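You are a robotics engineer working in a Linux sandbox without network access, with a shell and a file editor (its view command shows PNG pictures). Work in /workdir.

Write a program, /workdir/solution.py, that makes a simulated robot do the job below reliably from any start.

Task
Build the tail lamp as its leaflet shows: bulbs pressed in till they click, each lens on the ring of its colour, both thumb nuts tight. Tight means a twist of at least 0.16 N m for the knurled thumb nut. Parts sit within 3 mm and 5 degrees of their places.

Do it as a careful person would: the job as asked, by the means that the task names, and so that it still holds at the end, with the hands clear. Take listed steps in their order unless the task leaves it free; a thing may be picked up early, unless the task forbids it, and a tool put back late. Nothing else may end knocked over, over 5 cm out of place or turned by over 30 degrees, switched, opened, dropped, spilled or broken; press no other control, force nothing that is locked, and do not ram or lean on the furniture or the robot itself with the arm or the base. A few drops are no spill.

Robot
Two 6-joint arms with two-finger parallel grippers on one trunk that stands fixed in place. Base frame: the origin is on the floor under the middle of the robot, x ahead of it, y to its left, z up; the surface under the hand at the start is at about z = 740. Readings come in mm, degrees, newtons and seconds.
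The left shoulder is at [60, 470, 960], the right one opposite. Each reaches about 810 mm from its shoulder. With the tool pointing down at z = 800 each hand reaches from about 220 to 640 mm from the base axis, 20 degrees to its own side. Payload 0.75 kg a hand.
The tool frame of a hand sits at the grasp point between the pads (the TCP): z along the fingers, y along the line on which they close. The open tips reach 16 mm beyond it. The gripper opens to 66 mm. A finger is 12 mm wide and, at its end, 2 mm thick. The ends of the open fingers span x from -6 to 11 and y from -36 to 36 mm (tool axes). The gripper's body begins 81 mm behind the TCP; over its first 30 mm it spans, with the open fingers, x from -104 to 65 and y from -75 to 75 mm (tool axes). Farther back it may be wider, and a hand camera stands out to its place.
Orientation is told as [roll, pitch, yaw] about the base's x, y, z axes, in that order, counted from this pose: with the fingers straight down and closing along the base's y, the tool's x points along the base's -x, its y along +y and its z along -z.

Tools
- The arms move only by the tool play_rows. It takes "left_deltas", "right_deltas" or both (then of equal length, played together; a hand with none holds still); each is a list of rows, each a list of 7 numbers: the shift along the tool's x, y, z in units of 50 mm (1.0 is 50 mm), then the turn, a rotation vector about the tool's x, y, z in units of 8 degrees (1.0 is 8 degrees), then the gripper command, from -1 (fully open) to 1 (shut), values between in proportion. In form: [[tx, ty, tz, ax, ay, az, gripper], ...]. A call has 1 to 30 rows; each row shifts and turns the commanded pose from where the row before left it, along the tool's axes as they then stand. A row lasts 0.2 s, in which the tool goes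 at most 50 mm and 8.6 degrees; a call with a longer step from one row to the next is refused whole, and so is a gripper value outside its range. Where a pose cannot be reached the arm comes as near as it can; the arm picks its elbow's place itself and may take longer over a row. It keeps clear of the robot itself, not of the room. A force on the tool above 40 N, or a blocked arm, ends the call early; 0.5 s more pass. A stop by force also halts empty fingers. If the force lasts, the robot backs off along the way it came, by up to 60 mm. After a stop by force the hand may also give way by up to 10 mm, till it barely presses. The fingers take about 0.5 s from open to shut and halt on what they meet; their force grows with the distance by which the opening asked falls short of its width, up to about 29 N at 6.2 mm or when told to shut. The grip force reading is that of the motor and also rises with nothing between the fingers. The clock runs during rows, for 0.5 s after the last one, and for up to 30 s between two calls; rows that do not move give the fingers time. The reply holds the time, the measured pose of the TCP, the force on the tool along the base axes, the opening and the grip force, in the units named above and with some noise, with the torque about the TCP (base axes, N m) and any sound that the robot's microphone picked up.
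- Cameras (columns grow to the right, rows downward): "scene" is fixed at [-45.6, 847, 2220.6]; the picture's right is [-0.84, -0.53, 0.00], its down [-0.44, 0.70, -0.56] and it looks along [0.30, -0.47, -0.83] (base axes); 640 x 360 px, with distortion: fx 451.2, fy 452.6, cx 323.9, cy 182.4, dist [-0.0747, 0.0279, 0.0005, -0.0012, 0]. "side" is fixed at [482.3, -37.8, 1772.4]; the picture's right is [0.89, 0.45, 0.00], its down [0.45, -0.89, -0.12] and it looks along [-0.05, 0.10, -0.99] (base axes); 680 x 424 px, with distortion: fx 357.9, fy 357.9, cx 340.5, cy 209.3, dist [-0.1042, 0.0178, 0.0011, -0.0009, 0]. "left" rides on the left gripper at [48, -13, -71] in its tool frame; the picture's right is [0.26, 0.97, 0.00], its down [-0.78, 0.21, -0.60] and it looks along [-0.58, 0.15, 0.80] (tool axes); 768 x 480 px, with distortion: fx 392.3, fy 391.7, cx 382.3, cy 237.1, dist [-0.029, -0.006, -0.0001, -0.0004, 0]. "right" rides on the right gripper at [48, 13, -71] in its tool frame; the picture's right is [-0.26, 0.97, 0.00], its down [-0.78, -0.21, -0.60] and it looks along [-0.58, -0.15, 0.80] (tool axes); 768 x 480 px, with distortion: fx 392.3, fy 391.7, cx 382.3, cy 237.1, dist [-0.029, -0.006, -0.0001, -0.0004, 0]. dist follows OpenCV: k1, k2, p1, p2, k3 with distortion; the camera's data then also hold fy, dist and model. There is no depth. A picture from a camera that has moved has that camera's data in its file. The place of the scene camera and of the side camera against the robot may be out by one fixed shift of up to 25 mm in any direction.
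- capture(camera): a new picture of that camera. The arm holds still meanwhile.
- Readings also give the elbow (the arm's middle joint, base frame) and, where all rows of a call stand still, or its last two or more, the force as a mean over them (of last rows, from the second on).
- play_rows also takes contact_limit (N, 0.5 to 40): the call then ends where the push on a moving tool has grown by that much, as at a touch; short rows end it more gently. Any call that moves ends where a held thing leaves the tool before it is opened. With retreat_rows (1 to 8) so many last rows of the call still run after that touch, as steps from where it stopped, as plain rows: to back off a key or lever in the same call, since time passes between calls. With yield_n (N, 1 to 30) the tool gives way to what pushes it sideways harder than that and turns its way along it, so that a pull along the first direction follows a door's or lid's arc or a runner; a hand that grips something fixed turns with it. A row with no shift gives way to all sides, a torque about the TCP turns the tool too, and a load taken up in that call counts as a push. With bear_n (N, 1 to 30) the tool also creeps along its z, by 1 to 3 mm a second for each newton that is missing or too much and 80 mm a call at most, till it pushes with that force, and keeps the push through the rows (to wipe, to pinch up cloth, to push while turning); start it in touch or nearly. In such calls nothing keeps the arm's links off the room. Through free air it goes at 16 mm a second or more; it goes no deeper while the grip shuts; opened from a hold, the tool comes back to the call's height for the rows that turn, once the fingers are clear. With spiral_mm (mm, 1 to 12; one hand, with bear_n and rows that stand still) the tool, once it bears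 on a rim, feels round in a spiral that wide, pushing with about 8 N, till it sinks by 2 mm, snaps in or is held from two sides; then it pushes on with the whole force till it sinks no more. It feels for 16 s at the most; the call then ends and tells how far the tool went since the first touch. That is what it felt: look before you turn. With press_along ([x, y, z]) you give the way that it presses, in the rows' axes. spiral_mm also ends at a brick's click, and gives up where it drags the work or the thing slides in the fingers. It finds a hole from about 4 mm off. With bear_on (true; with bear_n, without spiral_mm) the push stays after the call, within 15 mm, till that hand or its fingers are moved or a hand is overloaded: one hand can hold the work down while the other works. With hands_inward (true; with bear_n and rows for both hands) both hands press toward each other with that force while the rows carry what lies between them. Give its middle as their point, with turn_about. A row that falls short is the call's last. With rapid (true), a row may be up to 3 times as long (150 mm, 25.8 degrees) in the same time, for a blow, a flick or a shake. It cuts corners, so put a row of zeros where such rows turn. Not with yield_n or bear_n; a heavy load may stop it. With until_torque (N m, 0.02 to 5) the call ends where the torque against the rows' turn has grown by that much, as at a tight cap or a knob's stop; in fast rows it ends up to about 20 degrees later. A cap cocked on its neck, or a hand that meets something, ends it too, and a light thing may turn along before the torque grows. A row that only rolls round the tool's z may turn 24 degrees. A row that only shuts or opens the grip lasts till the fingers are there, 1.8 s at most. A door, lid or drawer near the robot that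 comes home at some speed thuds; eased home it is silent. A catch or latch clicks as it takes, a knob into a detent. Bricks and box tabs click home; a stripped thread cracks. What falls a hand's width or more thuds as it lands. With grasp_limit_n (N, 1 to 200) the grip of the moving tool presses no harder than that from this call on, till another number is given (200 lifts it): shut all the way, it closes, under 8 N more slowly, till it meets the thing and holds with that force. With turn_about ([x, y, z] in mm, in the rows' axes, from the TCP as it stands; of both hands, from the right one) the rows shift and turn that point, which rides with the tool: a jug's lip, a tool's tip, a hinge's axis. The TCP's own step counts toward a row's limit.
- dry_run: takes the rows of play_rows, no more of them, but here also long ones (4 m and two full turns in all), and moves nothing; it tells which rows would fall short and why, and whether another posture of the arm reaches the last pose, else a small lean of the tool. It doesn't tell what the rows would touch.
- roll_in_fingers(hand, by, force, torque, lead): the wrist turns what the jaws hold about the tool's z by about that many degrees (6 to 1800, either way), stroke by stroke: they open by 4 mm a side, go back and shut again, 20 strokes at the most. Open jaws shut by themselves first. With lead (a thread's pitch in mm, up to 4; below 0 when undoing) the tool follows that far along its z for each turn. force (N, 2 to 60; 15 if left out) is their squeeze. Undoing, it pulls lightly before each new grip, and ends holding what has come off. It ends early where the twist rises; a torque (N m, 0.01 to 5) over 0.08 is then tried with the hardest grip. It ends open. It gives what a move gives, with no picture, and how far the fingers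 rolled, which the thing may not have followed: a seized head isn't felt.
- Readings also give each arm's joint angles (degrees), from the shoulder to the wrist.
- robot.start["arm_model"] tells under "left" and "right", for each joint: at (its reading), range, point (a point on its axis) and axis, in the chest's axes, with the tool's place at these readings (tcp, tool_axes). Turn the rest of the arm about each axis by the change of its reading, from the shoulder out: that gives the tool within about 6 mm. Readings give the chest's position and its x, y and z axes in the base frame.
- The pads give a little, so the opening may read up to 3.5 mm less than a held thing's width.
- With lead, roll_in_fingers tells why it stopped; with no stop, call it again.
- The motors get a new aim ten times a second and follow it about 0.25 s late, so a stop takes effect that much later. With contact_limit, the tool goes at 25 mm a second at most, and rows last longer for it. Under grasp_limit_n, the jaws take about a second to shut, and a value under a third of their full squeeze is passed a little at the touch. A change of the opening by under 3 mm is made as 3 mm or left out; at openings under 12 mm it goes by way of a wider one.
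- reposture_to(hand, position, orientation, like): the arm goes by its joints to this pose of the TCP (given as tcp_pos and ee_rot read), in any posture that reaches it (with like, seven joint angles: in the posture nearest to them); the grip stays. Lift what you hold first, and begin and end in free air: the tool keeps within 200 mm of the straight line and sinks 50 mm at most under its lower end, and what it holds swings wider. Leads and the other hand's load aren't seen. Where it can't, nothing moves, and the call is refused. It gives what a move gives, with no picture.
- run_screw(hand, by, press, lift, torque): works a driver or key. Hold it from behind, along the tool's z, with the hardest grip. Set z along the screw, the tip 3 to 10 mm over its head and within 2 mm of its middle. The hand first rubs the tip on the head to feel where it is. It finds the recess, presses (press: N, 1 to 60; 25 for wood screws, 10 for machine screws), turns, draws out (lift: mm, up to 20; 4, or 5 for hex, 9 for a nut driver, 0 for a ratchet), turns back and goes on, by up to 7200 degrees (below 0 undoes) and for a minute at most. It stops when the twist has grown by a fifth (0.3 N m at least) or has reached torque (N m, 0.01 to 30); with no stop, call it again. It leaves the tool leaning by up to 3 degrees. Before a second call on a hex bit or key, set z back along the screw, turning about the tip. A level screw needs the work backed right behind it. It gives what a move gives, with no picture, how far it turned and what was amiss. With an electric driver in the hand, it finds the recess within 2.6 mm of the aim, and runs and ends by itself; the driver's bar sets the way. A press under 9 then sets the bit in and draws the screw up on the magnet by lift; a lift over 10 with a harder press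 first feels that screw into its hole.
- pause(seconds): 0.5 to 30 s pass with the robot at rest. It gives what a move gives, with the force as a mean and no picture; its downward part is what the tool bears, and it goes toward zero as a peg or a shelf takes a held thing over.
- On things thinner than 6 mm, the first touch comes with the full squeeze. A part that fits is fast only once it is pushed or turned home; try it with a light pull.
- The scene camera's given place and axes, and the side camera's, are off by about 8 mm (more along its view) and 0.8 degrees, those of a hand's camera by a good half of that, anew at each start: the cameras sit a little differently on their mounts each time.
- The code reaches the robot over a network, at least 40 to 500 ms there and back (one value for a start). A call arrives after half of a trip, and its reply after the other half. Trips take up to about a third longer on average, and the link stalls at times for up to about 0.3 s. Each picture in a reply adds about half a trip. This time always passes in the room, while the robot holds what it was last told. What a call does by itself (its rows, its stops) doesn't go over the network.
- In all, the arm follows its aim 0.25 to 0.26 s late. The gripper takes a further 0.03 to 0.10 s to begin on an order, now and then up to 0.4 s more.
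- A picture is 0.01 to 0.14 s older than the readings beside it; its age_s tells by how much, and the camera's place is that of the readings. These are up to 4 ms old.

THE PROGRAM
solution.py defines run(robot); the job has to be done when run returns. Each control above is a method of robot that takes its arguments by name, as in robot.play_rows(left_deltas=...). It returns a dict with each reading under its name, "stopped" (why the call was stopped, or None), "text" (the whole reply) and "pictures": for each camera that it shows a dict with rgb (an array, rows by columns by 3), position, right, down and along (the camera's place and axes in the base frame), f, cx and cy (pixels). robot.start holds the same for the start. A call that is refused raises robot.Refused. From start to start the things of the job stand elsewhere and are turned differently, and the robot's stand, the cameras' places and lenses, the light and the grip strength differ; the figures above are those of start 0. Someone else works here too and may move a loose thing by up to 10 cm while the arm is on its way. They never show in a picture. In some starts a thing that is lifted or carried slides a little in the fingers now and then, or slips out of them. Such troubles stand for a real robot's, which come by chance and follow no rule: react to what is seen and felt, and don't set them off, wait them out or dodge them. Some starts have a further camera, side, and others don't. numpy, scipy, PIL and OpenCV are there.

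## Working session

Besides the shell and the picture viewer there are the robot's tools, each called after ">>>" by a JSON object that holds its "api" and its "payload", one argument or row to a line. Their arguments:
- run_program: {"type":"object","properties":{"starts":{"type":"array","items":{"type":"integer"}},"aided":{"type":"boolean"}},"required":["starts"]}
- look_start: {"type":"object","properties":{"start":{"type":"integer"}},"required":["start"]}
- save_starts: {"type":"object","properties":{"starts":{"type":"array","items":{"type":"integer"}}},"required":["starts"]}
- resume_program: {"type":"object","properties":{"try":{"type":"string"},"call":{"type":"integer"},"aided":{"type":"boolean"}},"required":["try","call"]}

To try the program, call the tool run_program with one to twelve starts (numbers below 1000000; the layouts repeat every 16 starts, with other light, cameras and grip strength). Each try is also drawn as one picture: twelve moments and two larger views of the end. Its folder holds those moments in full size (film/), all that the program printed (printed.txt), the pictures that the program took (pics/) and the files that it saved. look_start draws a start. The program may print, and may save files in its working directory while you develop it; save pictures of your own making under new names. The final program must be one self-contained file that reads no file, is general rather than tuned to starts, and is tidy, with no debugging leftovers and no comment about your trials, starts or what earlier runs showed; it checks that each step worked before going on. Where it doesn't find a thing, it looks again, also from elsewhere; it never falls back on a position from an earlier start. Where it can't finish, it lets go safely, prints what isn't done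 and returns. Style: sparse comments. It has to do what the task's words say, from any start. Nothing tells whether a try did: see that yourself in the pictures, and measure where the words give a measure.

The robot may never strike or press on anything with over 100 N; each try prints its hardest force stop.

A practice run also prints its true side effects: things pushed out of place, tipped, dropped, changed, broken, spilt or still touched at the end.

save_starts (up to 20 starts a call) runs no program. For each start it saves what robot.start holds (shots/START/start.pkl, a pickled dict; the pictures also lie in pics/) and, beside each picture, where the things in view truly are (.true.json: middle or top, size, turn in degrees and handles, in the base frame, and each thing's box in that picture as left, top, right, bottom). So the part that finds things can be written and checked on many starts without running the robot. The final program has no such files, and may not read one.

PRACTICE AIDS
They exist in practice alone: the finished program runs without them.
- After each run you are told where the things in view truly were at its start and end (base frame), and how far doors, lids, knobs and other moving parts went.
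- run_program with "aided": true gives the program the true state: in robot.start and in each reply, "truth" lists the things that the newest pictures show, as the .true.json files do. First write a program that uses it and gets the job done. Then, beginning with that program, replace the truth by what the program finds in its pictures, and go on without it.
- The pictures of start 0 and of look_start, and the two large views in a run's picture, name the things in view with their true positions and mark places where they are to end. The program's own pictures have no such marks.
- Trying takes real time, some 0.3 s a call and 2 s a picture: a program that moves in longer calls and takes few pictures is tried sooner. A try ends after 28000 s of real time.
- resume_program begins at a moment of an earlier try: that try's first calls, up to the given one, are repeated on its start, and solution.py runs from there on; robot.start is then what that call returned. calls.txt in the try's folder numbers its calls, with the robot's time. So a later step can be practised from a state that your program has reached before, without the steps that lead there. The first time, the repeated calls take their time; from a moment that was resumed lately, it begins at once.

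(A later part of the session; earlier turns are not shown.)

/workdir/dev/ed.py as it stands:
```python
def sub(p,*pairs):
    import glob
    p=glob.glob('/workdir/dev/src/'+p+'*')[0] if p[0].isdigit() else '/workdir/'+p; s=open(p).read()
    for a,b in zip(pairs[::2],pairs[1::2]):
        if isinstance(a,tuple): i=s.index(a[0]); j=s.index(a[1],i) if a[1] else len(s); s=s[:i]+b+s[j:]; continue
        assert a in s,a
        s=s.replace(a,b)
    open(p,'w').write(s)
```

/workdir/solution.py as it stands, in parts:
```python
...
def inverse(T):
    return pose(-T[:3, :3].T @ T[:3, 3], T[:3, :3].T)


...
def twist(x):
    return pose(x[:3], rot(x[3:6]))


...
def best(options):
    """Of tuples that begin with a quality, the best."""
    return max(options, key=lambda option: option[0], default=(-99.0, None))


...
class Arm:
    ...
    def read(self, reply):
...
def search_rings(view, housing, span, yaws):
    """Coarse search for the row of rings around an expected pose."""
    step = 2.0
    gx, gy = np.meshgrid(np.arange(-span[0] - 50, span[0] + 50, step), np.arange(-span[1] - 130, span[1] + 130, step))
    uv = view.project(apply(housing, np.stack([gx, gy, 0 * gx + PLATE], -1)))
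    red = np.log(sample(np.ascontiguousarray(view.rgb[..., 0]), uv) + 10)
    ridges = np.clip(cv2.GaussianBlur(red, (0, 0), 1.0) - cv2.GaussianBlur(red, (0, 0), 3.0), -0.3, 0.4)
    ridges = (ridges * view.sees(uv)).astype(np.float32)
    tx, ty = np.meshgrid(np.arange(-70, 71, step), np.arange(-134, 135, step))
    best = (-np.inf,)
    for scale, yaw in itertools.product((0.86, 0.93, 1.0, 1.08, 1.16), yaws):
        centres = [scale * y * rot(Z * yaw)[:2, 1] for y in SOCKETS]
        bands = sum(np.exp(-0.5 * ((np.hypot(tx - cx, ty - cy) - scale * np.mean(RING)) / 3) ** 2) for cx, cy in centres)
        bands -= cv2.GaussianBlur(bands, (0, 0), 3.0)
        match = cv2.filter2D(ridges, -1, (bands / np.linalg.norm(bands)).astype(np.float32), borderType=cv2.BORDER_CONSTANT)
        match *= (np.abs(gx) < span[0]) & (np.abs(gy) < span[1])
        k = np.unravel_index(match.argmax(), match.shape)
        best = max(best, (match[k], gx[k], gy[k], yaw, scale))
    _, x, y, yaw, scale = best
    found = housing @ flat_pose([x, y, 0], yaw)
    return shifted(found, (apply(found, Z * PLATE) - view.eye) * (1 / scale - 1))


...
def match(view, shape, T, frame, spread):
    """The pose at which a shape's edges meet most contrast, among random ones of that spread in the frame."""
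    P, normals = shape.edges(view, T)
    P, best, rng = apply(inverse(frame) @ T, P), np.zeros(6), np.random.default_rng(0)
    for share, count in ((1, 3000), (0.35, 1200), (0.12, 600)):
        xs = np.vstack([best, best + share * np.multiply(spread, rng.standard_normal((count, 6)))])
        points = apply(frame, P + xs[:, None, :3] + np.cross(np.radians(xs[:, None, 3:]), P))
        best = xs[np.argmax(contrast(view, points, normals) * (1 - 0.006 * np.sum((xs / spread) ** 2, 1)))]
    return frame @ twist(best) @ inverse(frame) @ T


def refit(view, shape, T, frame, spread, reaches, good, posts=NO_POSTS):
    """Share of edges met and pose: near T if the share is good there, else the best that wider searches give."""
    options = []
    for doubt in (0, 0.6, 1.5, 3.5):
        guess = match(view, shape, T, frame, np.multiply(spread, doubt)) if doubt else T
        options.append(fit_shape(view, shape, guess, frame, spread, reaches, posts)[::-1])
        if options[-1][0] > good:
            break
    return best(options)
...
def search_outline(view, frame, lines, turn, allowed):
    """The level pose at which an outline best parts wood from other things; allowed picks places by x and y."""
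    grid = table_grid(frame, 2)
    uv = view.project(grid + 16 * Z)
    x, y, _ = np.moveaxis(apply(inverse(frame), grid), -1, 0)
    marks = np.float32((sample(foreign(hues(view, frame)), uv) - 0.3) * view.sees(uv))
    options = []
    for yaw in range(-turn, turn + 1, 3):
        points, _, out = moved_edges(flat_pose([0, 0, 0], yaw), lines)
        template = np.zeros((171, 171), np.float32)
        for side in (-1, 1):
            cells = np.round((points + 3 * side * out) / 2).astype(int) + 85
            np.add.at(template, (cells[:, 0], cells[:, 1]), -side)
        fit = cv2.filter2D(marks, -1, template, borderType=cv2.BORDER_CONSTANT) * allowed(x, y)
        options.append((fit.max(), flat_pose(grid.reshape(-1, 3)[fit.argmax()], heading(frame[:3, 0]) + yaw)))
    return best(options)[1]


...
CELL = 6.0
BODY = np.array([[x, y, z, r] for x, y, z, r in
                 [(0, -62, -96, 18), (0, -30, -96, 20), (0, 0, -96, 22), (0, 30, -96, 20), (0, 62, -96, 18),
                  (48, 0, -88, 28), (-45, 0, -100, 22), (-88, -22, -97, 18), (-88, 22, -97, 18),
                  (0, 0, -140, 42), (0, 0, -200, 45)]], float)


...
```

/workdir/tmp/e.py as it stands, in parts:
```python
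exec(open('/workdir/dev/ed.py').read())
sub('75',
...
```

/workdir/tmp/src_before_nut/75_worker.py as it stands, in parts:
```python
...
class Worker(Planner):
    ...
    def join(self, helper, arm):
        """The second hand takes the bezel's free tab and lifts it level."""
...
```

```bash
cd /workdir && sed -n 900,1360p solution.py
```

```text
                  (0, 0, -140, 42), (0, 0, -200, 45)]], float)


def hand_spheres(arm, tool, opening):
    """Spheres (x, y, z, radius) that cover the fingers, the hand and the forearm."""
    corners = finger_points(opening, FINGER)
    middles = (corners[:, 0::4] + corners[:, 2::4]) / 2, (corners[:, 1::4] + corners[:, 3::4]) / 2
    fingers = np.hstack([corners, *middles, (corners[:, 4:16] + corners[:, :12]) / 2]).reshape(-1, 3)
    elbow, wrist, _ = arm.links(arm.joints(tool))
    forearm = [[*(wrist + s * (elbow - wrist)), 42] for s in (0.25, 0.5, 0.75, 1)]
    return np.vstack([np.c_[apply(tool, fingers), np.zeros(len(fingers))],
                      np.c_[apply(tool, BODY[:, :3]), BODY[:, 3]], forearm])


class Bench:
    """What is known of the bench, and safe ways over it."""

    def __init__(self, robot):
        self.robot = robot
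        self.left, self.right = self.arms = Arm(robot, "left"), Arm(robot, "right")
        self.frame = self.home = self.housing = flat_pose([450, 0, TABLE])
        self.lamp = Assembly()
        self.parts, self.recess_from, self.lost_at = [], np.inf, self.frame[:3, 3]
        self.paint = {y: [] for y in SOCKETS}
        self.bare = np.zeros(table_grid(self.frame, CELL).shape[:2], bool)

    def other(self, arm):
        return self.right if arm is self.left else self.left

    def leaflets(self, P):
        """Distance from the leaflet stands; the one behind the bezel leans away."""
        x, y, z = apply(inverse(self.frame), P).T
        recess = np.where((y > self.recess_from) & (z < 150), np.minimum(0.6 * z, 55), 0)
        return outside(150 + 0.15 * z + recess - x, z - 270)

    def apart(self, arm, spheres):
        other = self.other(arm)
        others = hand_spheres(other, other.tool, other.opening)
        return (length(spheres[:, None, :3] - others[:, :3]) - others[:, 3]).min(1)

    def air(self, arm, tool, floor=TABLE + 68):
        """Room between the hand with its load and everything on the bench, the leaflets and the other arm."""
        spheres = hand_spheres(arm, tool, arm.opening)
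        if arm.load:
            corners = apply(tool @ arm.held, arm.load.shape.corners)
            spheres = np.vstack([spheres, np.c_[corners, 0 * corners[:, 0]]])
        P, r = spheres[:, :3], spheres[:, 3]
        return np.min(np.minimum.reduce([P[:, 2] - floor, self.leaflets(P), self.apart(arm, spheres)]) - r)

    def posts(self, without=None):
        return np.vstack([self.lamp.posts(self.housing)] + [part.posts for part in self.parts if part is not without])

    def obstacles(self, near, without=None):
        """Posts for all that stands near a point, known or not."""
        unknown = cv2.morphologyEx(np.uint8(~self.bare), cv2.MORPH_OPEN, np.ones((2, 2), np.uint8)) > 0
        cells = table_grid(self.frame, CELL)[unknown]
        posts = np.vstack([self.posts(without), np.c_[cells + 16 * Z, np.full(len(cells), CELL / 2)]])
        return posts[length(posts[:, :2] - near[:2]) - posts[:, 3] < np.where(posts[:, 2] > TABLE + 17, 190, 75)]

    def room(self, arm, tool, opening, posts):
        """Room round a hand that is down among the things."""
        spheres = hand_spheres(arm, tool, opening)
        P, r = spheres[:, :3], spheres[:, 3]
        low = P[:, 2] - r < TABLE + 90
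        things = outside(length(P[low, None, :2] - posts[:, :2]) - posts[:, 3], P[low, 2:] - posts[:, 2]) - r[low, None]
        return min(things.min(initial=50), np.min(self.leaflets(P) - r), np.min((P[:, 2] - TABLE - r)[r > 0]) - 10)

    def travel(self, arm, goal):
        """Moves between two poses above the parts, by a detour if the direct way lacks room."""
        start = arm.tool
        wanted = min(self.air(arm, start) - 3, self.air(arm, goal) - 3, 25)
        back = unit(arm.shoulder - (start[:3, 3] + goal[:3, 3]) / 2) * [1, 1, 0]
        middle = arm.corrected(arm.forward((arm.motors(start) + arm.motors(goal)) / 2))
        routes = [[goal]] + [[shifted(middle, up * Z + near * back), goal]
                             for up, near in ((30, 30), (60, 70), (110, 120))] + [[self.rest(arm), goal]]

        def room(route):
            return min(self.air(arm, arm.corrected(arm.forward(q))) for a, b in zip([start, *route], route)
                       for q in arm.way(a, b, 40, by_joints=True))
        route = next((r for r in routes if room(r) >= wanted), None) or max(routes, key=room)
        arm.move(*route, speed=40, by_joints=True)

    def move_both(self, goals, speed):
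        """Moves the left and the right hand in step."""
        count = min(int(max(length((goal - arm.tool)[:3, 3]) for arm, goal in zip(self.arms, goals)) / speed) + 1, 25)
        left, right = (arm.course([between(arm.tool, goal, (i + 1) / count) for i in range(count)], 1000)[0]
                       for arm, goal in zip(self.arms, goals))
        reply = self.robot.play_rows(left_deltas=left + self.left.still(len(right) - len(left)),
                                     right_deltas=right + self.right.still(len(left) - len(right)))
        for arm in self.arms:
            arm.read(reply)
            if arm.stopped:
                arm.resync()
        if reply.get("stopped"):
            raise Trouble(f"the arms were stopped: {reply['stopped']}")

    def drawn_in(self, arm, tool):
        """The pose, moved toward the robot as far as the leaflets and the arm's reach require."""
        way = unit(unit((arm.shoulder - tool[:3, 3]) * [1, 1, 0]) - self.frame[:3, 0])
        for distance in range(0, 71, 10):
            nearer = shifted(tool, distance * way)
            spheres = hand_spheres(arm, nearer, arm.opening)
            if np.min(self.leaflets(spheres[:, :3]) - spheres[:, 3]) > 8 and arm.motors(nearer)[2] > 30:
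                break
        return nearer

    def rest(self, arm):
        return pose([290, -390 * arm.mirror, TABLE + 270], hand_axes(20 * arm.mirror))

    def park(self, arm):
        if length(arm.tool[:3, 3] - self.rest(arm)[:3, 3]) > 30:
            self.travel(arm, self.rest(arm))

    def facing(self, arm, point):
        return heading(point - arm.shoulder)

    def ring_views(self, arm):
        """Poses from which the arm's camera sees most of the rings."""
        target = apply(self.housing, Z * PLATE)
        view = arm.look()
        for yaw, lean, roll, distance, row in itertools.product((-50, -20, 10, 40, 70), (-12, 10, 30), (-22, 0, 22),
                                                                (210, 310), (80, 210)):
            axes = hand_axes(self.facing(arm, target) - yaw * arm.mirror, lean) @ rot(X * roll)
            tool = arm.viewpoint(target, distance, axes, (382, row))
            if arm.ease(tool) > 11 and self.air(arm, tool) > 35:
                rings = apply(view.tool @ inverse(tool) @ self.housing, RINGS[:, 0])
                if view.sees(view.project(rings)).mean() > 0.65:
                    yield tool

    def telling_views(self, arm, count):
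        """The ring views that together tell most about the arm's errors, in a short tour."""
        def information(tool):
            reading = arm.forward(arm.motors(tool))

            def seen(bias):
                return untwist(inverse(self.housing) @ tool @ arm.camera()
                               @ inverse(arm.corrected(reading, bias) @ arm.camera(bias)) @ self.housing)
            J = jacobian(seen, arm.bias, seen(arm.bias)) / np.array([0.3, 0.3, 0.4, 0.1, 0.3, 0.1])[:, None]
            return J.T @ J
        options = [(tool, information(tool)) for tool in self.ring_views(arm)]
        known, chosen = np.diag(1 / BIAS_SPREAD ** 2), []
        while options and len(chosen) < count:
            tool, gain = options.pop(int(np.argmax([np.linalg.slogdet(known + gain)[1] for _, gain in options])))
            known = known + gain
            chosen.append(tool)
        q = arm.joints(arm.reading)
        while chosen:
            tool = chosen.pop(int(np.argmin([length(arm.motors(t) - q) for t in chosen])))
            q = arm.motors(tool)
            yield tool

    def find_housing(self, arm, known):
        """Looks from one place after another until the rings show; returns the view and the fit."""
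        for dx, dy, yaw in ((0, 0, 25), (-50, 0, 0), (0, 110, 25), (0, -110, 25), (70, 0, 40), (-90, 0, 50), (0, 0, -15)):
            target = apply(self.housing, [dx, dy, PLATE])
            options = [arm.viewpoint(target, 370, hand_axes(yaw * arm.mirror, lean), (382, 100)) for lean in range(0, 50, 5)]
            tool = next((t for t in options if arm.ease(t) > 10 and self.air(arm, t) > 35), None)
            if tool is None:
                continue
            self.travel(arm, tool)
            view = arm.look()
            guess = search_rings(view, self.housing, (70, 70) if known else (140, 220), range(-24, 25, 3))
            found, information, count = fit_rings(view, guess, [30, 30, 30, 8, 8, 8])
            if count > 210 and angle(found[:3, 2], Z) < 12:
                return view, found, information
        raise Trouble("the housing was not found")

    def calibrate(self, arm, known):
        """Learns the arm's reading errors from views of the housing; the first arm also fixes the housing's place."""
        view, found, information = self.find_housing(arm, known)
        if not known:
            level = turned(found, -rotvec(found[:3, :3]) * [1, 1, 0], view.tool[:3, 3] - HAND * view.tool[:3, 2])
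            self.frame = self.housing = flat_pose([*level[:2, 3], TABLE], heading(level[:3, 0]))
        sightings = [sighting(view, found, information)]
        calibrate(arm, self.housing, sightings)
        for tool in self.telling_views(arm, 12):
            self.travel(arm, tool)
            view = arm.look()
            guess = search_rings(view, self.housing, (30, 30), (-4, 0, 4)) if len(sightings) < 5 else self.housing
            found, information, count = fit_rings(view, guess, [20, 20, 20, 6, 6, 6])
            if count > 190:
                sightings.append(sighting(view, found, information))
                misfit = calibrate(arm, self.housing, sightings)
                for y, colours in self.paint.items():
                    uv = view.project(apply(found, circle([0, y, PLATE], np.mean(RING))[:, 0]))
                    colours.extend(sample(view.rgb, uv[None])[0, view.sees(uv)])
        if len(sightings) < 7 or np.median(misfit) > 3:
            raise Trouble(f"the {arm.side} arm could not be calibrated")

    def ring_colours(self):
        """The colour of the ring at each socket: white has the most blue, red the least green."""
        rgb = {y: np.median(colours, 0) for y, colours in self.paint.items()}
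        white = max(rgb, key=lambda y: rgb[y][2] / rgb[y][0])
        red = min(rgb, key=lambda y: rgb[y][1] / rgb[y][0])
        return {y: "white" if y == white else "red" if y == red else "orange" for y in rgb}

    def viewpoints(self, arm, target, distance, row=110, yaws=(0, 25, -25, 50, -50)):
        """Poses that show the target, the steepest view first."""
        for lean, yaw in itertools.product(range(-15, 50, 10), yaws):
            tool = arm.viewpoint(target, distance, hand_axes(self.facing(arm, target) - yaw * arm.mirror, lean), (382, row))
            if arm.ease(tool) > 7 and self.air(arm, tool) > 15:
                yield tool

    def look_from(self, arm, tool):
        self.travel(arm, tool)
        return arm.look()

    def clear_around(self, posts):
        self.bare |= gap(table_grid(self.frame, CELL), posts + np.outer(0.7 * (posts[:, 2] - TABLE), [0, 0, 0, 1])) < 8

    def covered(self, view, spots, shift=np.eye(4)):
        """The spots at which a part would show well, also if the camera had moved by shift."""
        around = apply(inverse(shift), spots[:, None] + lathe((20, 0), (20, 30))[::8])
        eye = apply(shift, view.eye)
        return view.sees(view.project(around)).all(1) & (length(spots - eye) < 1.6 * (eye[2] - TABLE))

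    def note(self, view):
        """Brings the list of loose parts and the map of bare bench up to date from a view."""
        hue, grid = hues(view, self.frame), table_grid(self.frame, CELL)
        uv = view.project(grid)
        self.bare |= view.sees(uv) & (sample(foreign(hue), uv) < 0.5)
        bezels = [part for part in self.parts if part.kind == "bezel"]
        taken = np.vstack([self.lamp.posts(self.housing)] + [part.posts for part in bezels])
        known = [judge(view, hue, part.kind, part.pose) if self.covered(view, part.spot[None])[0] else part
                 for part in self.parts if part.kind != "bezel"]
        parts = distinct([part for part in known if part.score > 0.4] + find_parts(view, hue, self.frame, taken))
        self.parts = bezels + distinct(parts + find_parts(view, hue, self.frame, taken, parts))
        self.clear_around(self.posts())

    def sweep(self, arm, spots, height=270):
        """Looks from one place after another until the spots were all in view; yields after each look."""
        view = arm.look()
        targets = spots[np.random.default_rng().permutation(len(spots))[:40]]
        options = [tool for target in targets for yaw in (-10, 35)
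                   for tool in itertools.islice(self.viewpoints(arm, target, height, 100, [yaw]), 1)]
        shows = np.array([self.covered(view, spots, tool @ inverse(view.tool)) for tool in options])
        while options and shows.sum(1).max() > 2:
            ways = np.array([length(tool[:3, 3] - arm.tool[:3, 3]) for tool in options])
            choice = np.argmax(shows.sum(1) / (ways + 500))
            shows &= ~shows[choice]
            self.note(self.look_from(arm, options[choice]))
            yield

    def side_of(self, arm, margin=0):
        spots = table_grid(self.frame, 22).reshape(-1, 3)
        x, y, _ = apply(inverse(self.frame), spots).T
        own = length(spots - arm.shoulder) < length(spots - self.other(arm).shoulder) + 30
        inside = (x > -200 - margin) & (x < 135 + margin / 3) & (y > -420 - margin) & (y < 380 + margin)
        return spots[own & inside & (gap(spots, self.posts()) > 15)]

    def nearest(self, point):
        return min(self.arms, key=lambda arm: length(point - arm.shoulder))

    def known(self, kind, colour=None):
        return [part for part in self.parts if part.kind == kind and part.colour == colour]

    def search(self, kind, colour=None):
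        """Looks for a missing part: first where one was last, then over the whole bench."""
        first, count = self.nearest(self.lost_at), len(self.known(kind, colour))
        for reach, height in ((130, 250), (1000, 230), (1000, 310)):
            for arm in (first, self.other(first)):
                spots = self.side_of(arm, 45)
                spots = spots[length(spots - self.lost_at) < reach]
                if len(spots) > 3:
                    self.park(self.other(arm))
                    if any(len(self.known(kind, colour)) > count for _ in self.sweep(arm, spots, height)):
                        return

    def find_bezel(self, arm):
        for x, y in ((100, 0), (100, 90), (100, -90), (-100, 0), (40, 0), (100, 180), (100, -180)):
            for tool in itertools.islice(self.viewpoints(arm, apply(self.frame, [x, y, 0]), 320, 110, (40, 20)), 1):
                bezel = find_bezel(self.look_from(arm, tool), self.frame)
                if bezel.score > 0.75:
                    self.parts = [part for part in self.parts if part.kind != "bezel"] + [bezel]
                    self.recess_from = apply(inverse(self.frame), bezel.spot)[1] - 215
                    return bezel
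        raise Trouble("the bezel was not found")


PAD = 3.5
WALLS = {"reflector": (4, 20), "lens": (12, 32), "nut": (2.5, 14.5), "bulb": (26, 42), "bezel": (0, 8)}
WIDTHS = {"reflector": 50, "lens": 55.4, "nut": 22, "bulb": 20, "bezel": 30}
SEATS = {"reflector": 16, "bulb": 18, "lens": 16, "bezel": 19, "nut": 27}
WEDGE_WIDTH, TAB = 5.2, 122.0
LEANS = (0, 10, -10, 20, -20, 28, 35, 42)


def upright_grasp(kind, base, yaw, lean):
    """The tool pose that holds a standing round part by its wall."""
    low, high = WALLS[kind]
    R, a = hand_axes(yaw, lean), np.radians(lean)
    middle = (low + high) / 2
    return pose(base + middle * Z - R @ [1 if kind == "nut" else PAD, 0, 16 - (middle - low - 6 * abs(np.sin(a))) / np.cos(a)], R)


def nut_grasp(base, yaw):
    """The tool pose that holds a nut on its stud, well inside the pads."""
    return upright_grasp("nut", base + 0.5 * Z, yaw, 0) @ pose(-1.5 * X)


def lying_grasp(bulb, station, turn, lean, roll):
    """The tool pose that holds a lying bulb at that distance from its tip; with no turn the camera is over the dome."""
    R, a = hand_axes(heading(-bulb.pose[:3, 2]) + turn, lean), np.radians(lean)
    depth = 8 - 6 * abs(np.sin(a)) - abs(roll) / 4
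    point = apply(bulb.pose, station * Z)
    return turned(pose(point - R @ [PAD, 0, 16 - depth / np.cos(a)], R), roll * bulb.pose[:3, 2], point)


def tab_hold(bezel, arm, lean, depth=0.0):
    """The tool pose at the bezel's tab on the arm's side, leaning away from the rings, with the tips that far below it."""
    outward = bezel[:3, 1] * np.sign(bezel[:3, 1] @ (arm.shoulder - bezel[:3, 3]))
    inward = np.cross(bezel[:3, 0], Z) * np.sign(np.cross(bezel[:3, 0], Z) @ -outward)
    tool = upright_grasp("bezel", apply(bezel, 4 * Z) + TAB * outward - 4 * Z, heading(inward), lean)
    return backed(tool, -depth / np.cos(np.radians(lean)))


def held_tab(arm):
    """The pose, on the bezel, of the tab that the arm holds."""
    return min((flat_pose(side * STUD * Y, 90 - 90 * side) for side in (-1, 1)), key=lambda T: length((arm.held @ T)[:3, 3]))


def wider(width):
    return min(max(width + 14, 26), FULL_OPENING)


def backed(tool, distance):
    return tool @ pose(-distance * Z)


def carried_over(T, start, end, turn):
    return turned(shifted(T, end - start), turn * Z, end)


class Planner(Bench):
    """Chooses grasps. A quality above 0 means that the arm reaches a pose well and touches nothing there."""

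    def quality(self, arm, tools, opening, posts):
        ease = min(arm.ease(tool) for tool in tools)
        if ease < 0:
            return ease - 10
        return min(ease / 2, min(self.room(arm, tool, opening, posts) for tool in tools) - 1, 6)

    def awkward(self, arm, tool):
        return abs(arm.motors(tool)[5]) / 150 + 8 * abs(tool[2, 1])

    def best_taking(self, arm, part, tools, width, flaw=0.0):
        posts, opening = self.obstacles(part.spot, part), wider(width)
        return best((self.quality(arm, [backed(tool, d) for d in (0, 20, 45, 100)], opening, posts)
                     - self.awkward(arm, tool) - flaw, tool) for tool in tools)

    def best_setting(self, arm, part, tools):
        posts, opening = self.obstacles(tools[0][:3, 3], part), min(WIDTHS[part.kind] + 9, FULL_OPENING)
        high = (55 if part.kind == "nut" else 80) * Z
        return best((self.quality(arm, [tool, backed(tool, 40), shifted(tool, 25 * Z), shifted(tool, high)], opening, posts)
                     - self.awkward(arm, tool), tool) for tool in tools)

    def grasps(self, arm, part, lean):
        if part.kind == "bulb":
            return [lying_grasp(part, 24, turn, lean, roll) for turn in (0, 180) for roll in (0, -14, 14)]
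        return [upright_grasp(part.kind, part.spot, self.facing(arm, part.spot) + yaw, lean) for yaw in range(-96, 97, 16)]

    def plan_move(self, part, base, arms, leans=LEANS, turns=range(0, 360, 15)):
        """Quality, arm, grasp and final tool pose for moving a part to a base."""
        plans = []
        for arm, lean in itertools.product(arms, leans):
            taking, grasp = self.best_taking(arm, part, self.grasps(arm, part, lean), WIDTHS[part.kind])
            if taking > -8:
                setting, target = self.best_setting(arm, part, [carried_over(grasp, part.spot, base, t) for t in turns])
                plans.append((min(taking, setting) - abs(lean) / 25, arm, grasp, target))
        return best(plans)

    def plan_bulb(self, bulb, seat):
        """Quality, the arm that takes the bulb by its wedge, that grasp, and the other hand's pose at the seat."""
        plans = []
        for giver in self.arms:
            takings = [self.best_taking(giver, bulb, [lying_grasp(bulb, 0.5, turn, lean if turn else -lean, roll)],
                                        WEDGE_WIDTH, turn / 180 + abs(lean - 12) / 30)
                       for turn, lean, roll in itertools.product((0, 180), (0, 12, 24), (0, -14, 14))]
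            taking, grasp = best(takings)
            for yaw, lean in itertools.product((0, -15, 15), (20, 28, 35)) if taking > -8 else ():
                target = upright_grasp("bulb", seat[:3, 3], heading(seat[:3, 0]) + yaw, lean)
                setting = self.best_setting(self.other(giver), bulb, [target])[0] - abs(yaw) / 30 - (lean - 20) / 25
                plans.append((min(taking, setting) + 0.1 * (taking + setting - 12), giver, grasp, target))
        return best(plans)

    def plan_bezel(self, bezel, seat):
        """Quality, arm, a deep grasp on one of the bezel's tabs, and final tool pose."""
        plans = []
        for arm, lean in itertools.product(self.arms, range(15, 46, 5)):
            grasp = tab_hold(bezel.pose, arm, lean, np.clip(bezel.pose[2, 3] - TABLE - 2, 0, 5))
            target = seat @ inverse(bezel.pose) @ grasp
            posts = self.obstacles(grasp[:3, 3], bezel)
            taking = self.quality(arm, [shifted(grasp, up * Z) for up in (4, 20)], wider(WIDTHS["bezel"]), posts)
            plans.append((min(taking, arm.ease(target) / 2) - lean / 25, arm, grasp, target))
        return best(plans)

    def tab_lean(self, arm):
        """The lean with which the arm best reaches its tab of the fitted bezel."""
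        seat = shifted(self.housing, SEATS["bezel"] * Z)
        return best((min(arm.ease(tab_hold(seat, arm, lean)), 12) - abs(lean - 22) / 10, lean) for lean in range(15, 46, 5))[1]

    def tab_grasp(self, arm):
        return tab_hold(shifted(self.housing, (SEATS["bezel"] + 0.5) * Z), arm, self.tab_lean(arm))

    def free_spots(self, part, shoulders):
        """Bare places for a part, those that suit the shoulders first."""
        grid = table_grid(self.frame, CELL)
        width = CELL * cv2.distanceTransform(np.pad(np.uint8(self.bare), 1), cv2.DIST_L2, 5)[1:-1, 1:-1]
        space = np.minimum(width, gap(grid, self.posts(part))) - part.shape.radius
        strain = sum(np.maximum(np.abs(length((grid - shoulder)[..., :2]) - 430) - 80, 0) for shoulder in shoulders)
        cost = np.where((space > 12) & (grid[..., 0] > 245), strain - 2.5 * np.minimum(space, 40), np.inf)
        while np.isfinite(cost.min()):
            spot = grid.reshape(-1, 3)[cost.argmin()]
            cost[length(grid - spot) < 35] = np.inf
            yield spot

    def plan_relay(self, part, plan):
        """Like plan_move, to a place on the bench from which the given plan works."""
        home, start, plans = part.pose, part.spot, []
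        for spot in itertools.islice(self.free_spots(part, [arm.shoulder for arm in self.arms]), 10):
            for turn in range(0, 360, 30) if part.kind == "bulb" else [0]:
                part.pose = carried_over(home, start, spot, turn)
                onward = plan(part)[0]
                part.pose = home
                if onward > max(best(plans)[0], -3):
                    turns = [turn] if part.kind == "bulb" else range(0, 360, 15)
                    quality, *move = self.plan_move(part, spot, self.arms, turns=turns)
                    plans.append((min(quality, onward), *move))
            if best(plans)[0] > 2.5:
                break
        return best(plans)

    def meeting(self, giver, held):
        """A bulb pose at which both hands hold it at ease and far from each other, and the taker's hold."""
        taker, options = self.other(giver), []
        for x, azimuth, slope, roll in itertools.product((330, 400), range(0, 360, 30), (30, 60, 90, 120), range(0, 360, 30)):
            bulb = pose([x, 0, TABLE + 220], rot(Z * azimuth) @ rot(Y * slope) @ rot(Z * roll))
            giving = bulb @ inverse(giver.held)
            if giving[2, 2] < 0.2 and giver.ease(giving) > 12:
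                for hold in (held, held @ flat_pose([0, 0, 0], 180)):
                    taking = bulb @ inverse(hold)
                    ease = min(giver.ease(giving), taker.ease(taking), taker.ease(backed(taking, 90)))
                    options.append((min(ease, 25) - 8 * max(giving[2, 2], taking[2, 2]), bulb, hold))
        for _, bulb, hold in sorted(options, key=lambda option: -option[0]):
            one, two = (hand_spheres(arm, bulb @ inverse(T), 30)[-len(BODY) - 4:] for arm, T in ((giver, giver.held), (taker, hold)))
            apart = length(one[:, None, :3] - two[:, :3]) - one[:, 3:] - two[:, 3]
            if apart.min() > 15 and min(np.min(self.leaflets(s[:, :3]) - s[:, 3]) for s in (one, two)) > 30:
                return bulb, hold
        raise Trouble("there is no place to pass the bulb")


ENTRY = {"reflector": 12, "bulb": 9.5, "lens": 20, "nut": 1}


class Worker(Planner):
    """Taking, carrying and setting down."""

    def spot_again(self, view, part):
        """Corrects a part's pose from a close view; returns how it moved over the bench."""
        if part.kind == "bezel":
            share, found = refit(view, part.shape, part.pose, part.pose, [4, 4, 0.7, 0.1, 0.1, 1.5], (2.5, 1.6, 1.2, 0.8), 0.8,
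```

```bash
cd /workdir && python - <<'E'
exec(open('dev/ed.py').read())
sub('40','''    best = (-np.inf,)
''','''    options = []
''','''        best = max(best, (match[k], gx[k], gy[k], yaw, scale))
    _, x, y, yaw, scale = best
''','''        options.append((fit[k], gx[k], gy[k], yaw, scale))
    _, x, y, yaw, scale = best(options)
''','        match = cv2.filter2D','        fit = cv2.filter2D','        match *= (','        fit *= (','np.unravel_index(match.argmax(), match.shape)','np.unravel_index(fit.argmax(), fit.shape)')
sub('50','P, best, rng = apply','P, x, rng = apply','np.vstack([best, best + share','np.vstack([x, x + share','        best = xs[np.argmax','        x = xs[np.argmax','frame @ twist(best) @ inverse(frame)','frame @ twist(x) @ inverse(frame)')
sub('60','''BODY = np.array([[x, y, z, r] for x, y, z, r in
                 [(0, -62, -96, 18), (0, -30, -96, 20), (0, 0, -96, 22), (0, 30, -96, 20), (0, 62, -96, 18),
                  (48, 0, -88, 28), (-45, 0, -100, 22), (-88, -22, -97, 18), (-88, 22, -97, 18),
                  (0, 0, -140, 42), (0, 0, -200, 45)]], float)
''','''BODY = np.array([(0, -62, -96, 18), (0, -30, -96, 20), (0, 0, -96, 22), (0, 30, -96, 20), (0, 62, -96, 18),
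                 (48, 0, -88, 28), (-45, 0, -100, 22), (-88, -22, -97, 18), (-88, 22, -97, 18),
                 (0, 0, -140, 42), (0, 0, -200, 45)], float)
''')
E
cat > dev/build.py <<'E'
import sys,glob,re
src='\n\n\n'.join(open(f).read().strip('\n') for f in sorted(glob.glob('/workdir/dev/src/*.py')))+'\n'
if len(sys.argv)==1: src=''.join(l for l in src.splitlines(True) if not l.rstrip().endswith('#D'))
for f in sys.argv[1:]: src+='\n'+open(f).read()
open('/workdir/solution.py','w').write(src.rstrip()+'\n')
E
python dev/mock.py 2>&1 | tail -3; python dev/build.py; python -m pyflakes solution.py 2>&1 | head; awk 'length>130' solution.py | wc -l; python dev/build.py dev/log.py dev/full.py; cat dev/log.py dev/full.py; cat dev/tr.sh; df -h /workdir | tail -1
```

```text
1 19 ; 2 36 ; 3 51 ; 4 86 ; 5 113 ; 6 140 ; 7 158 ; 8 177 ; 9 194 ; 10 222 ; 11 244 ; 12 328 ; 13 344 ; 14 428 ; 15 428 ; ok
4 47 ; 5 74 ; 6 101 ; ok
python3.13: No module named pyflakes
4
import pickle as _pk, time as _tm, traceback as _tb, sys as _sys
np.set_printoptions(precision=2, suppress=True, linewidth=220)
LOG = []; CHECK = []
STATE = {"clock": 0, "calls": 0, "bench": None, "truth": None}
class Proxy:
    def __init__(self, robot):
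        self._r = robot; self.start = robot.start; self.Refused = robot.Refused
    def __getattr__(self, name):
        f = getattr(self._r, name)
        def call(**kw):
            r = f(**kw)
            STATE["calls"] += 1; STATE["clock"] = r.get("clock", STATE["clock"]); STATE["last"] = r
            if r.get("stopped"): print(f"   [{STATE['calls']}] {name} stopped: {r['stopped']}") if "torque grew" not in r["stopped"] else 0
            extra = [l for l in r.get("text", "").split("\n") if any(w in l.lower() for w in ("sound", "click", "thud", "heard", "crack"))]
            if extra: print(f"   [{STATE['calls']}] heard: {extra}")
            return r
        return call
def _name(shape): return next(k for k, v in SHAPES.items() if v is shape)
def snapshot(b):
    part = lambda p: p and (p.kind, p.pose, p.score, p.colour)
    return dict(calls=STATE["calls"], frame=b.frame, housing=b.housing, bare=np.packbits(b.bare), parts=[part(p) for p in b.parts],
                members=[(_name(s), T) for s, T in b.lamp.members], extra={k: ({y: [np.median(c, 0)] if c else [] for y, c in v.items()} if k == "paint" else v) for k, v in b.__dict__.items() if k in ("paint", "done", "recess_from", "lost_at", "home")},
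                arms={a.side: dict(bias=a.bias.copy(), trim=a.trim, mount=a.mount, shoulder=a.shoulder, opening=a.opening, aim=a.aim, held=a.held, load=part(a.load), reading=a.reading, width=a.width) for a in b.arms})
def restore(b, S):
    b.frame, b.housing = S["frame"], S["housing"]; b.home = b.housing; b.bare = np.unpackbits(S["bare"])[:b.bare.size].reshape(b.bare.shape) > 0
    b.parts = [Part(*p) for p in S["parts"]]; b.lamp.members = [(SHAPES[k], T) for k, T in S["members"]]; b.__dict__.update(S["extra"])
    for a in b.arms:
        a.__dict__.update(S["arms"][a.side]); a.load = a.load and Part(*a.load)
def checkpoint(name):
    S = snapshot(STATE["bench"]); CHECK.append((name, _pk.dumps(S))); print("== checkpoint", name, "call", STATE["calls"], "view", len(LOG), "clock", STATE["clock"])
_look = Arm.look
def look(self):
    v = _look(self); r = STATE["last"]; b = STATE["bench"]
    f = _sys._getframe(1); tag = []
    while f and len(tag) < 5:
        if f.f_code.co_name != "look_from": tag.append(f.f_code.co_name)
        f = f.f_back
    v.index = len(LOG)
    LOG.append(dict(call=STATE["calls"], side=self.side, tag=tag, bias=self.bias.copy(), width=self.width, truth=r.get("truth"),
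                    housing=b.housing.copy(), state=_pk.dumps(snapshot(b)), note=STATE.get("note"), mount=self.mount))
    if STATE.get("verbose"): print(f"  view {v.index} c{STATE['calls']} {self.side[0]} {' '.join(tag[:2])}")
    return v
Arm.look = look
def logged(robot, job):
    t = _tm.time(); real = _sys.stdout; _sys.stdout = open('out.txt', 'w', buffering=1)
    try:
        job(Proxy(robot))
    except Exception:
        _tb.print_exc(file=_sys.stdout)
    b = STATE["bench"]
    _pk.dump(dict(views=LOG, checks=CHECK, joints=JOINTS, bias={a.side: a.bias for a in b.arms} if b else None, housing=b.frame if b else None,
                  truth=robot.start.get("truth")), open("log.pkl", "wb"))
    _sys.stdout.close(); _sys.stdout = real; print("".join(open("out.txt").readlines()[-2:])[-300:], end="")
    print("calls", STATE["calls"], "pictures", len(LOG), "clock", STATE["clock"], "real", round(_tm.time() - t), "cpu", round(_tm.process_time()))
JOINTS = []
_play = Arm.play
def play(self, rows, **o):
    q0 = self.joints(self.reading); _play(self, rows, **o); f = _sys._getframe(1)
    JOINTS.append((STATE["calls"], self.side, f.f_code.co_name, f.f_back.f_code.co_name, len(rows), self.joints(self.aim), self.joints(self.reading), self.force, self.torque, self.width, q0, self.trim, self.load and self.load.kind))
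Arm.play = play
def resumed(robot, cls):
    import base64, zlib
    st = dict(robot.start)
    S = min((_pk.loads(zlib.decompress(base64.b64decode(r))) for r in RESUME), key=lambda S: min(length(S["arms"][s]["reading"][:3, 3] - st.get(s + "_tcp_pos", st.get("pictures", {}).get(s, {}).get("position", [0, 0, 0]) - (S["arms"][s]["reading"][:3, :3] @ S["arms"][s]["mount"][:3, 3]))) for s in ("left", "right")) if "left_tcp_pos" not in st else sum(length(S["arms"][s]["reading"][:3, 3] - st[s + "_tcp_pos"]) for s in ("left", "right")))
    print("resumed at", S["calls"])
    pic = dict(position=[0, 0, 0], right=[1, 0, 0], down=[0, 1, 0], along=[0, 0, 1])
    st.update({"arm_model": {s: {"point": [0, [0, 0, 0]]} for s in ("left", "right")}, "chest position": [0, 0, 0], "pictures": {"left": pic, "right": pic}})
    for s in ("left", "right"):
        for k, v in (("_ee_rot", [0, 0, 0]), ("_tcp_pos", [400, 0, 900]), ("_force", [0, 0, 0]), ("_ft_torque", [0, 0, 0]), ("_width", 66)): st.setdefault(s + k, v)
    robot.start = st; b = STATE["bench"] = cls(robot); restore(b, S); STATE["calls"] = S["calls"]; STATE["verbose"] = True
    return b

def job(robot):
    b = resumed(robot, Job) if "RESUME" in globals() else Job(robot)
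    STATE["bench"] = b
    steps = list(b.steps())
    for i in range(getattr(b, "done", 0) if "FROM" not in globals() else FROM, min(len(steps), globals().get("UPTO", 99))):
        b.done = i; checkpoint(str(i)); print("##", i, steps[i][0])
        try:
            b.attempt(*steps[i][1:])
        except Trouble as t:
            print("GAVE UP", steps[i][0], t); return
        if i == 0:
            print([(str(p), round(float(p.score), 2)) for p in b.parts], b.ring_colours()); STATE["verbose"] = True
    b.free_hands(); b.done = i + 1; checkpoint("end"); print("ALL DONE, troubles:", open("out.txt").read().count("!! trouble"))
def run(robot): logged(robot, job)
#!/bin/bash
for r in /workdir/runs/$1_*; do echo -n "$(basename $r | sed 's/.*start//'): "; awk '/^## /{s=$2} /   entry/{c[s]++} /!! trouble|thud|stopped|Error|GAVE|crack/{x=$0; sub(/^ *(!! trouble: )?/,"",x); printf "[%s] %s; ", s, substr(x,1,70)} /ALL DONE/{d=1} END{for(i=1;i<=14;i++) if(c[i]>1) printf " e%d×%d", i, c[i]; print (d?" DONE":" FAILED")}' $r/out.txt; done
/dev/vda        252G  4.5G   77G   6% /
```

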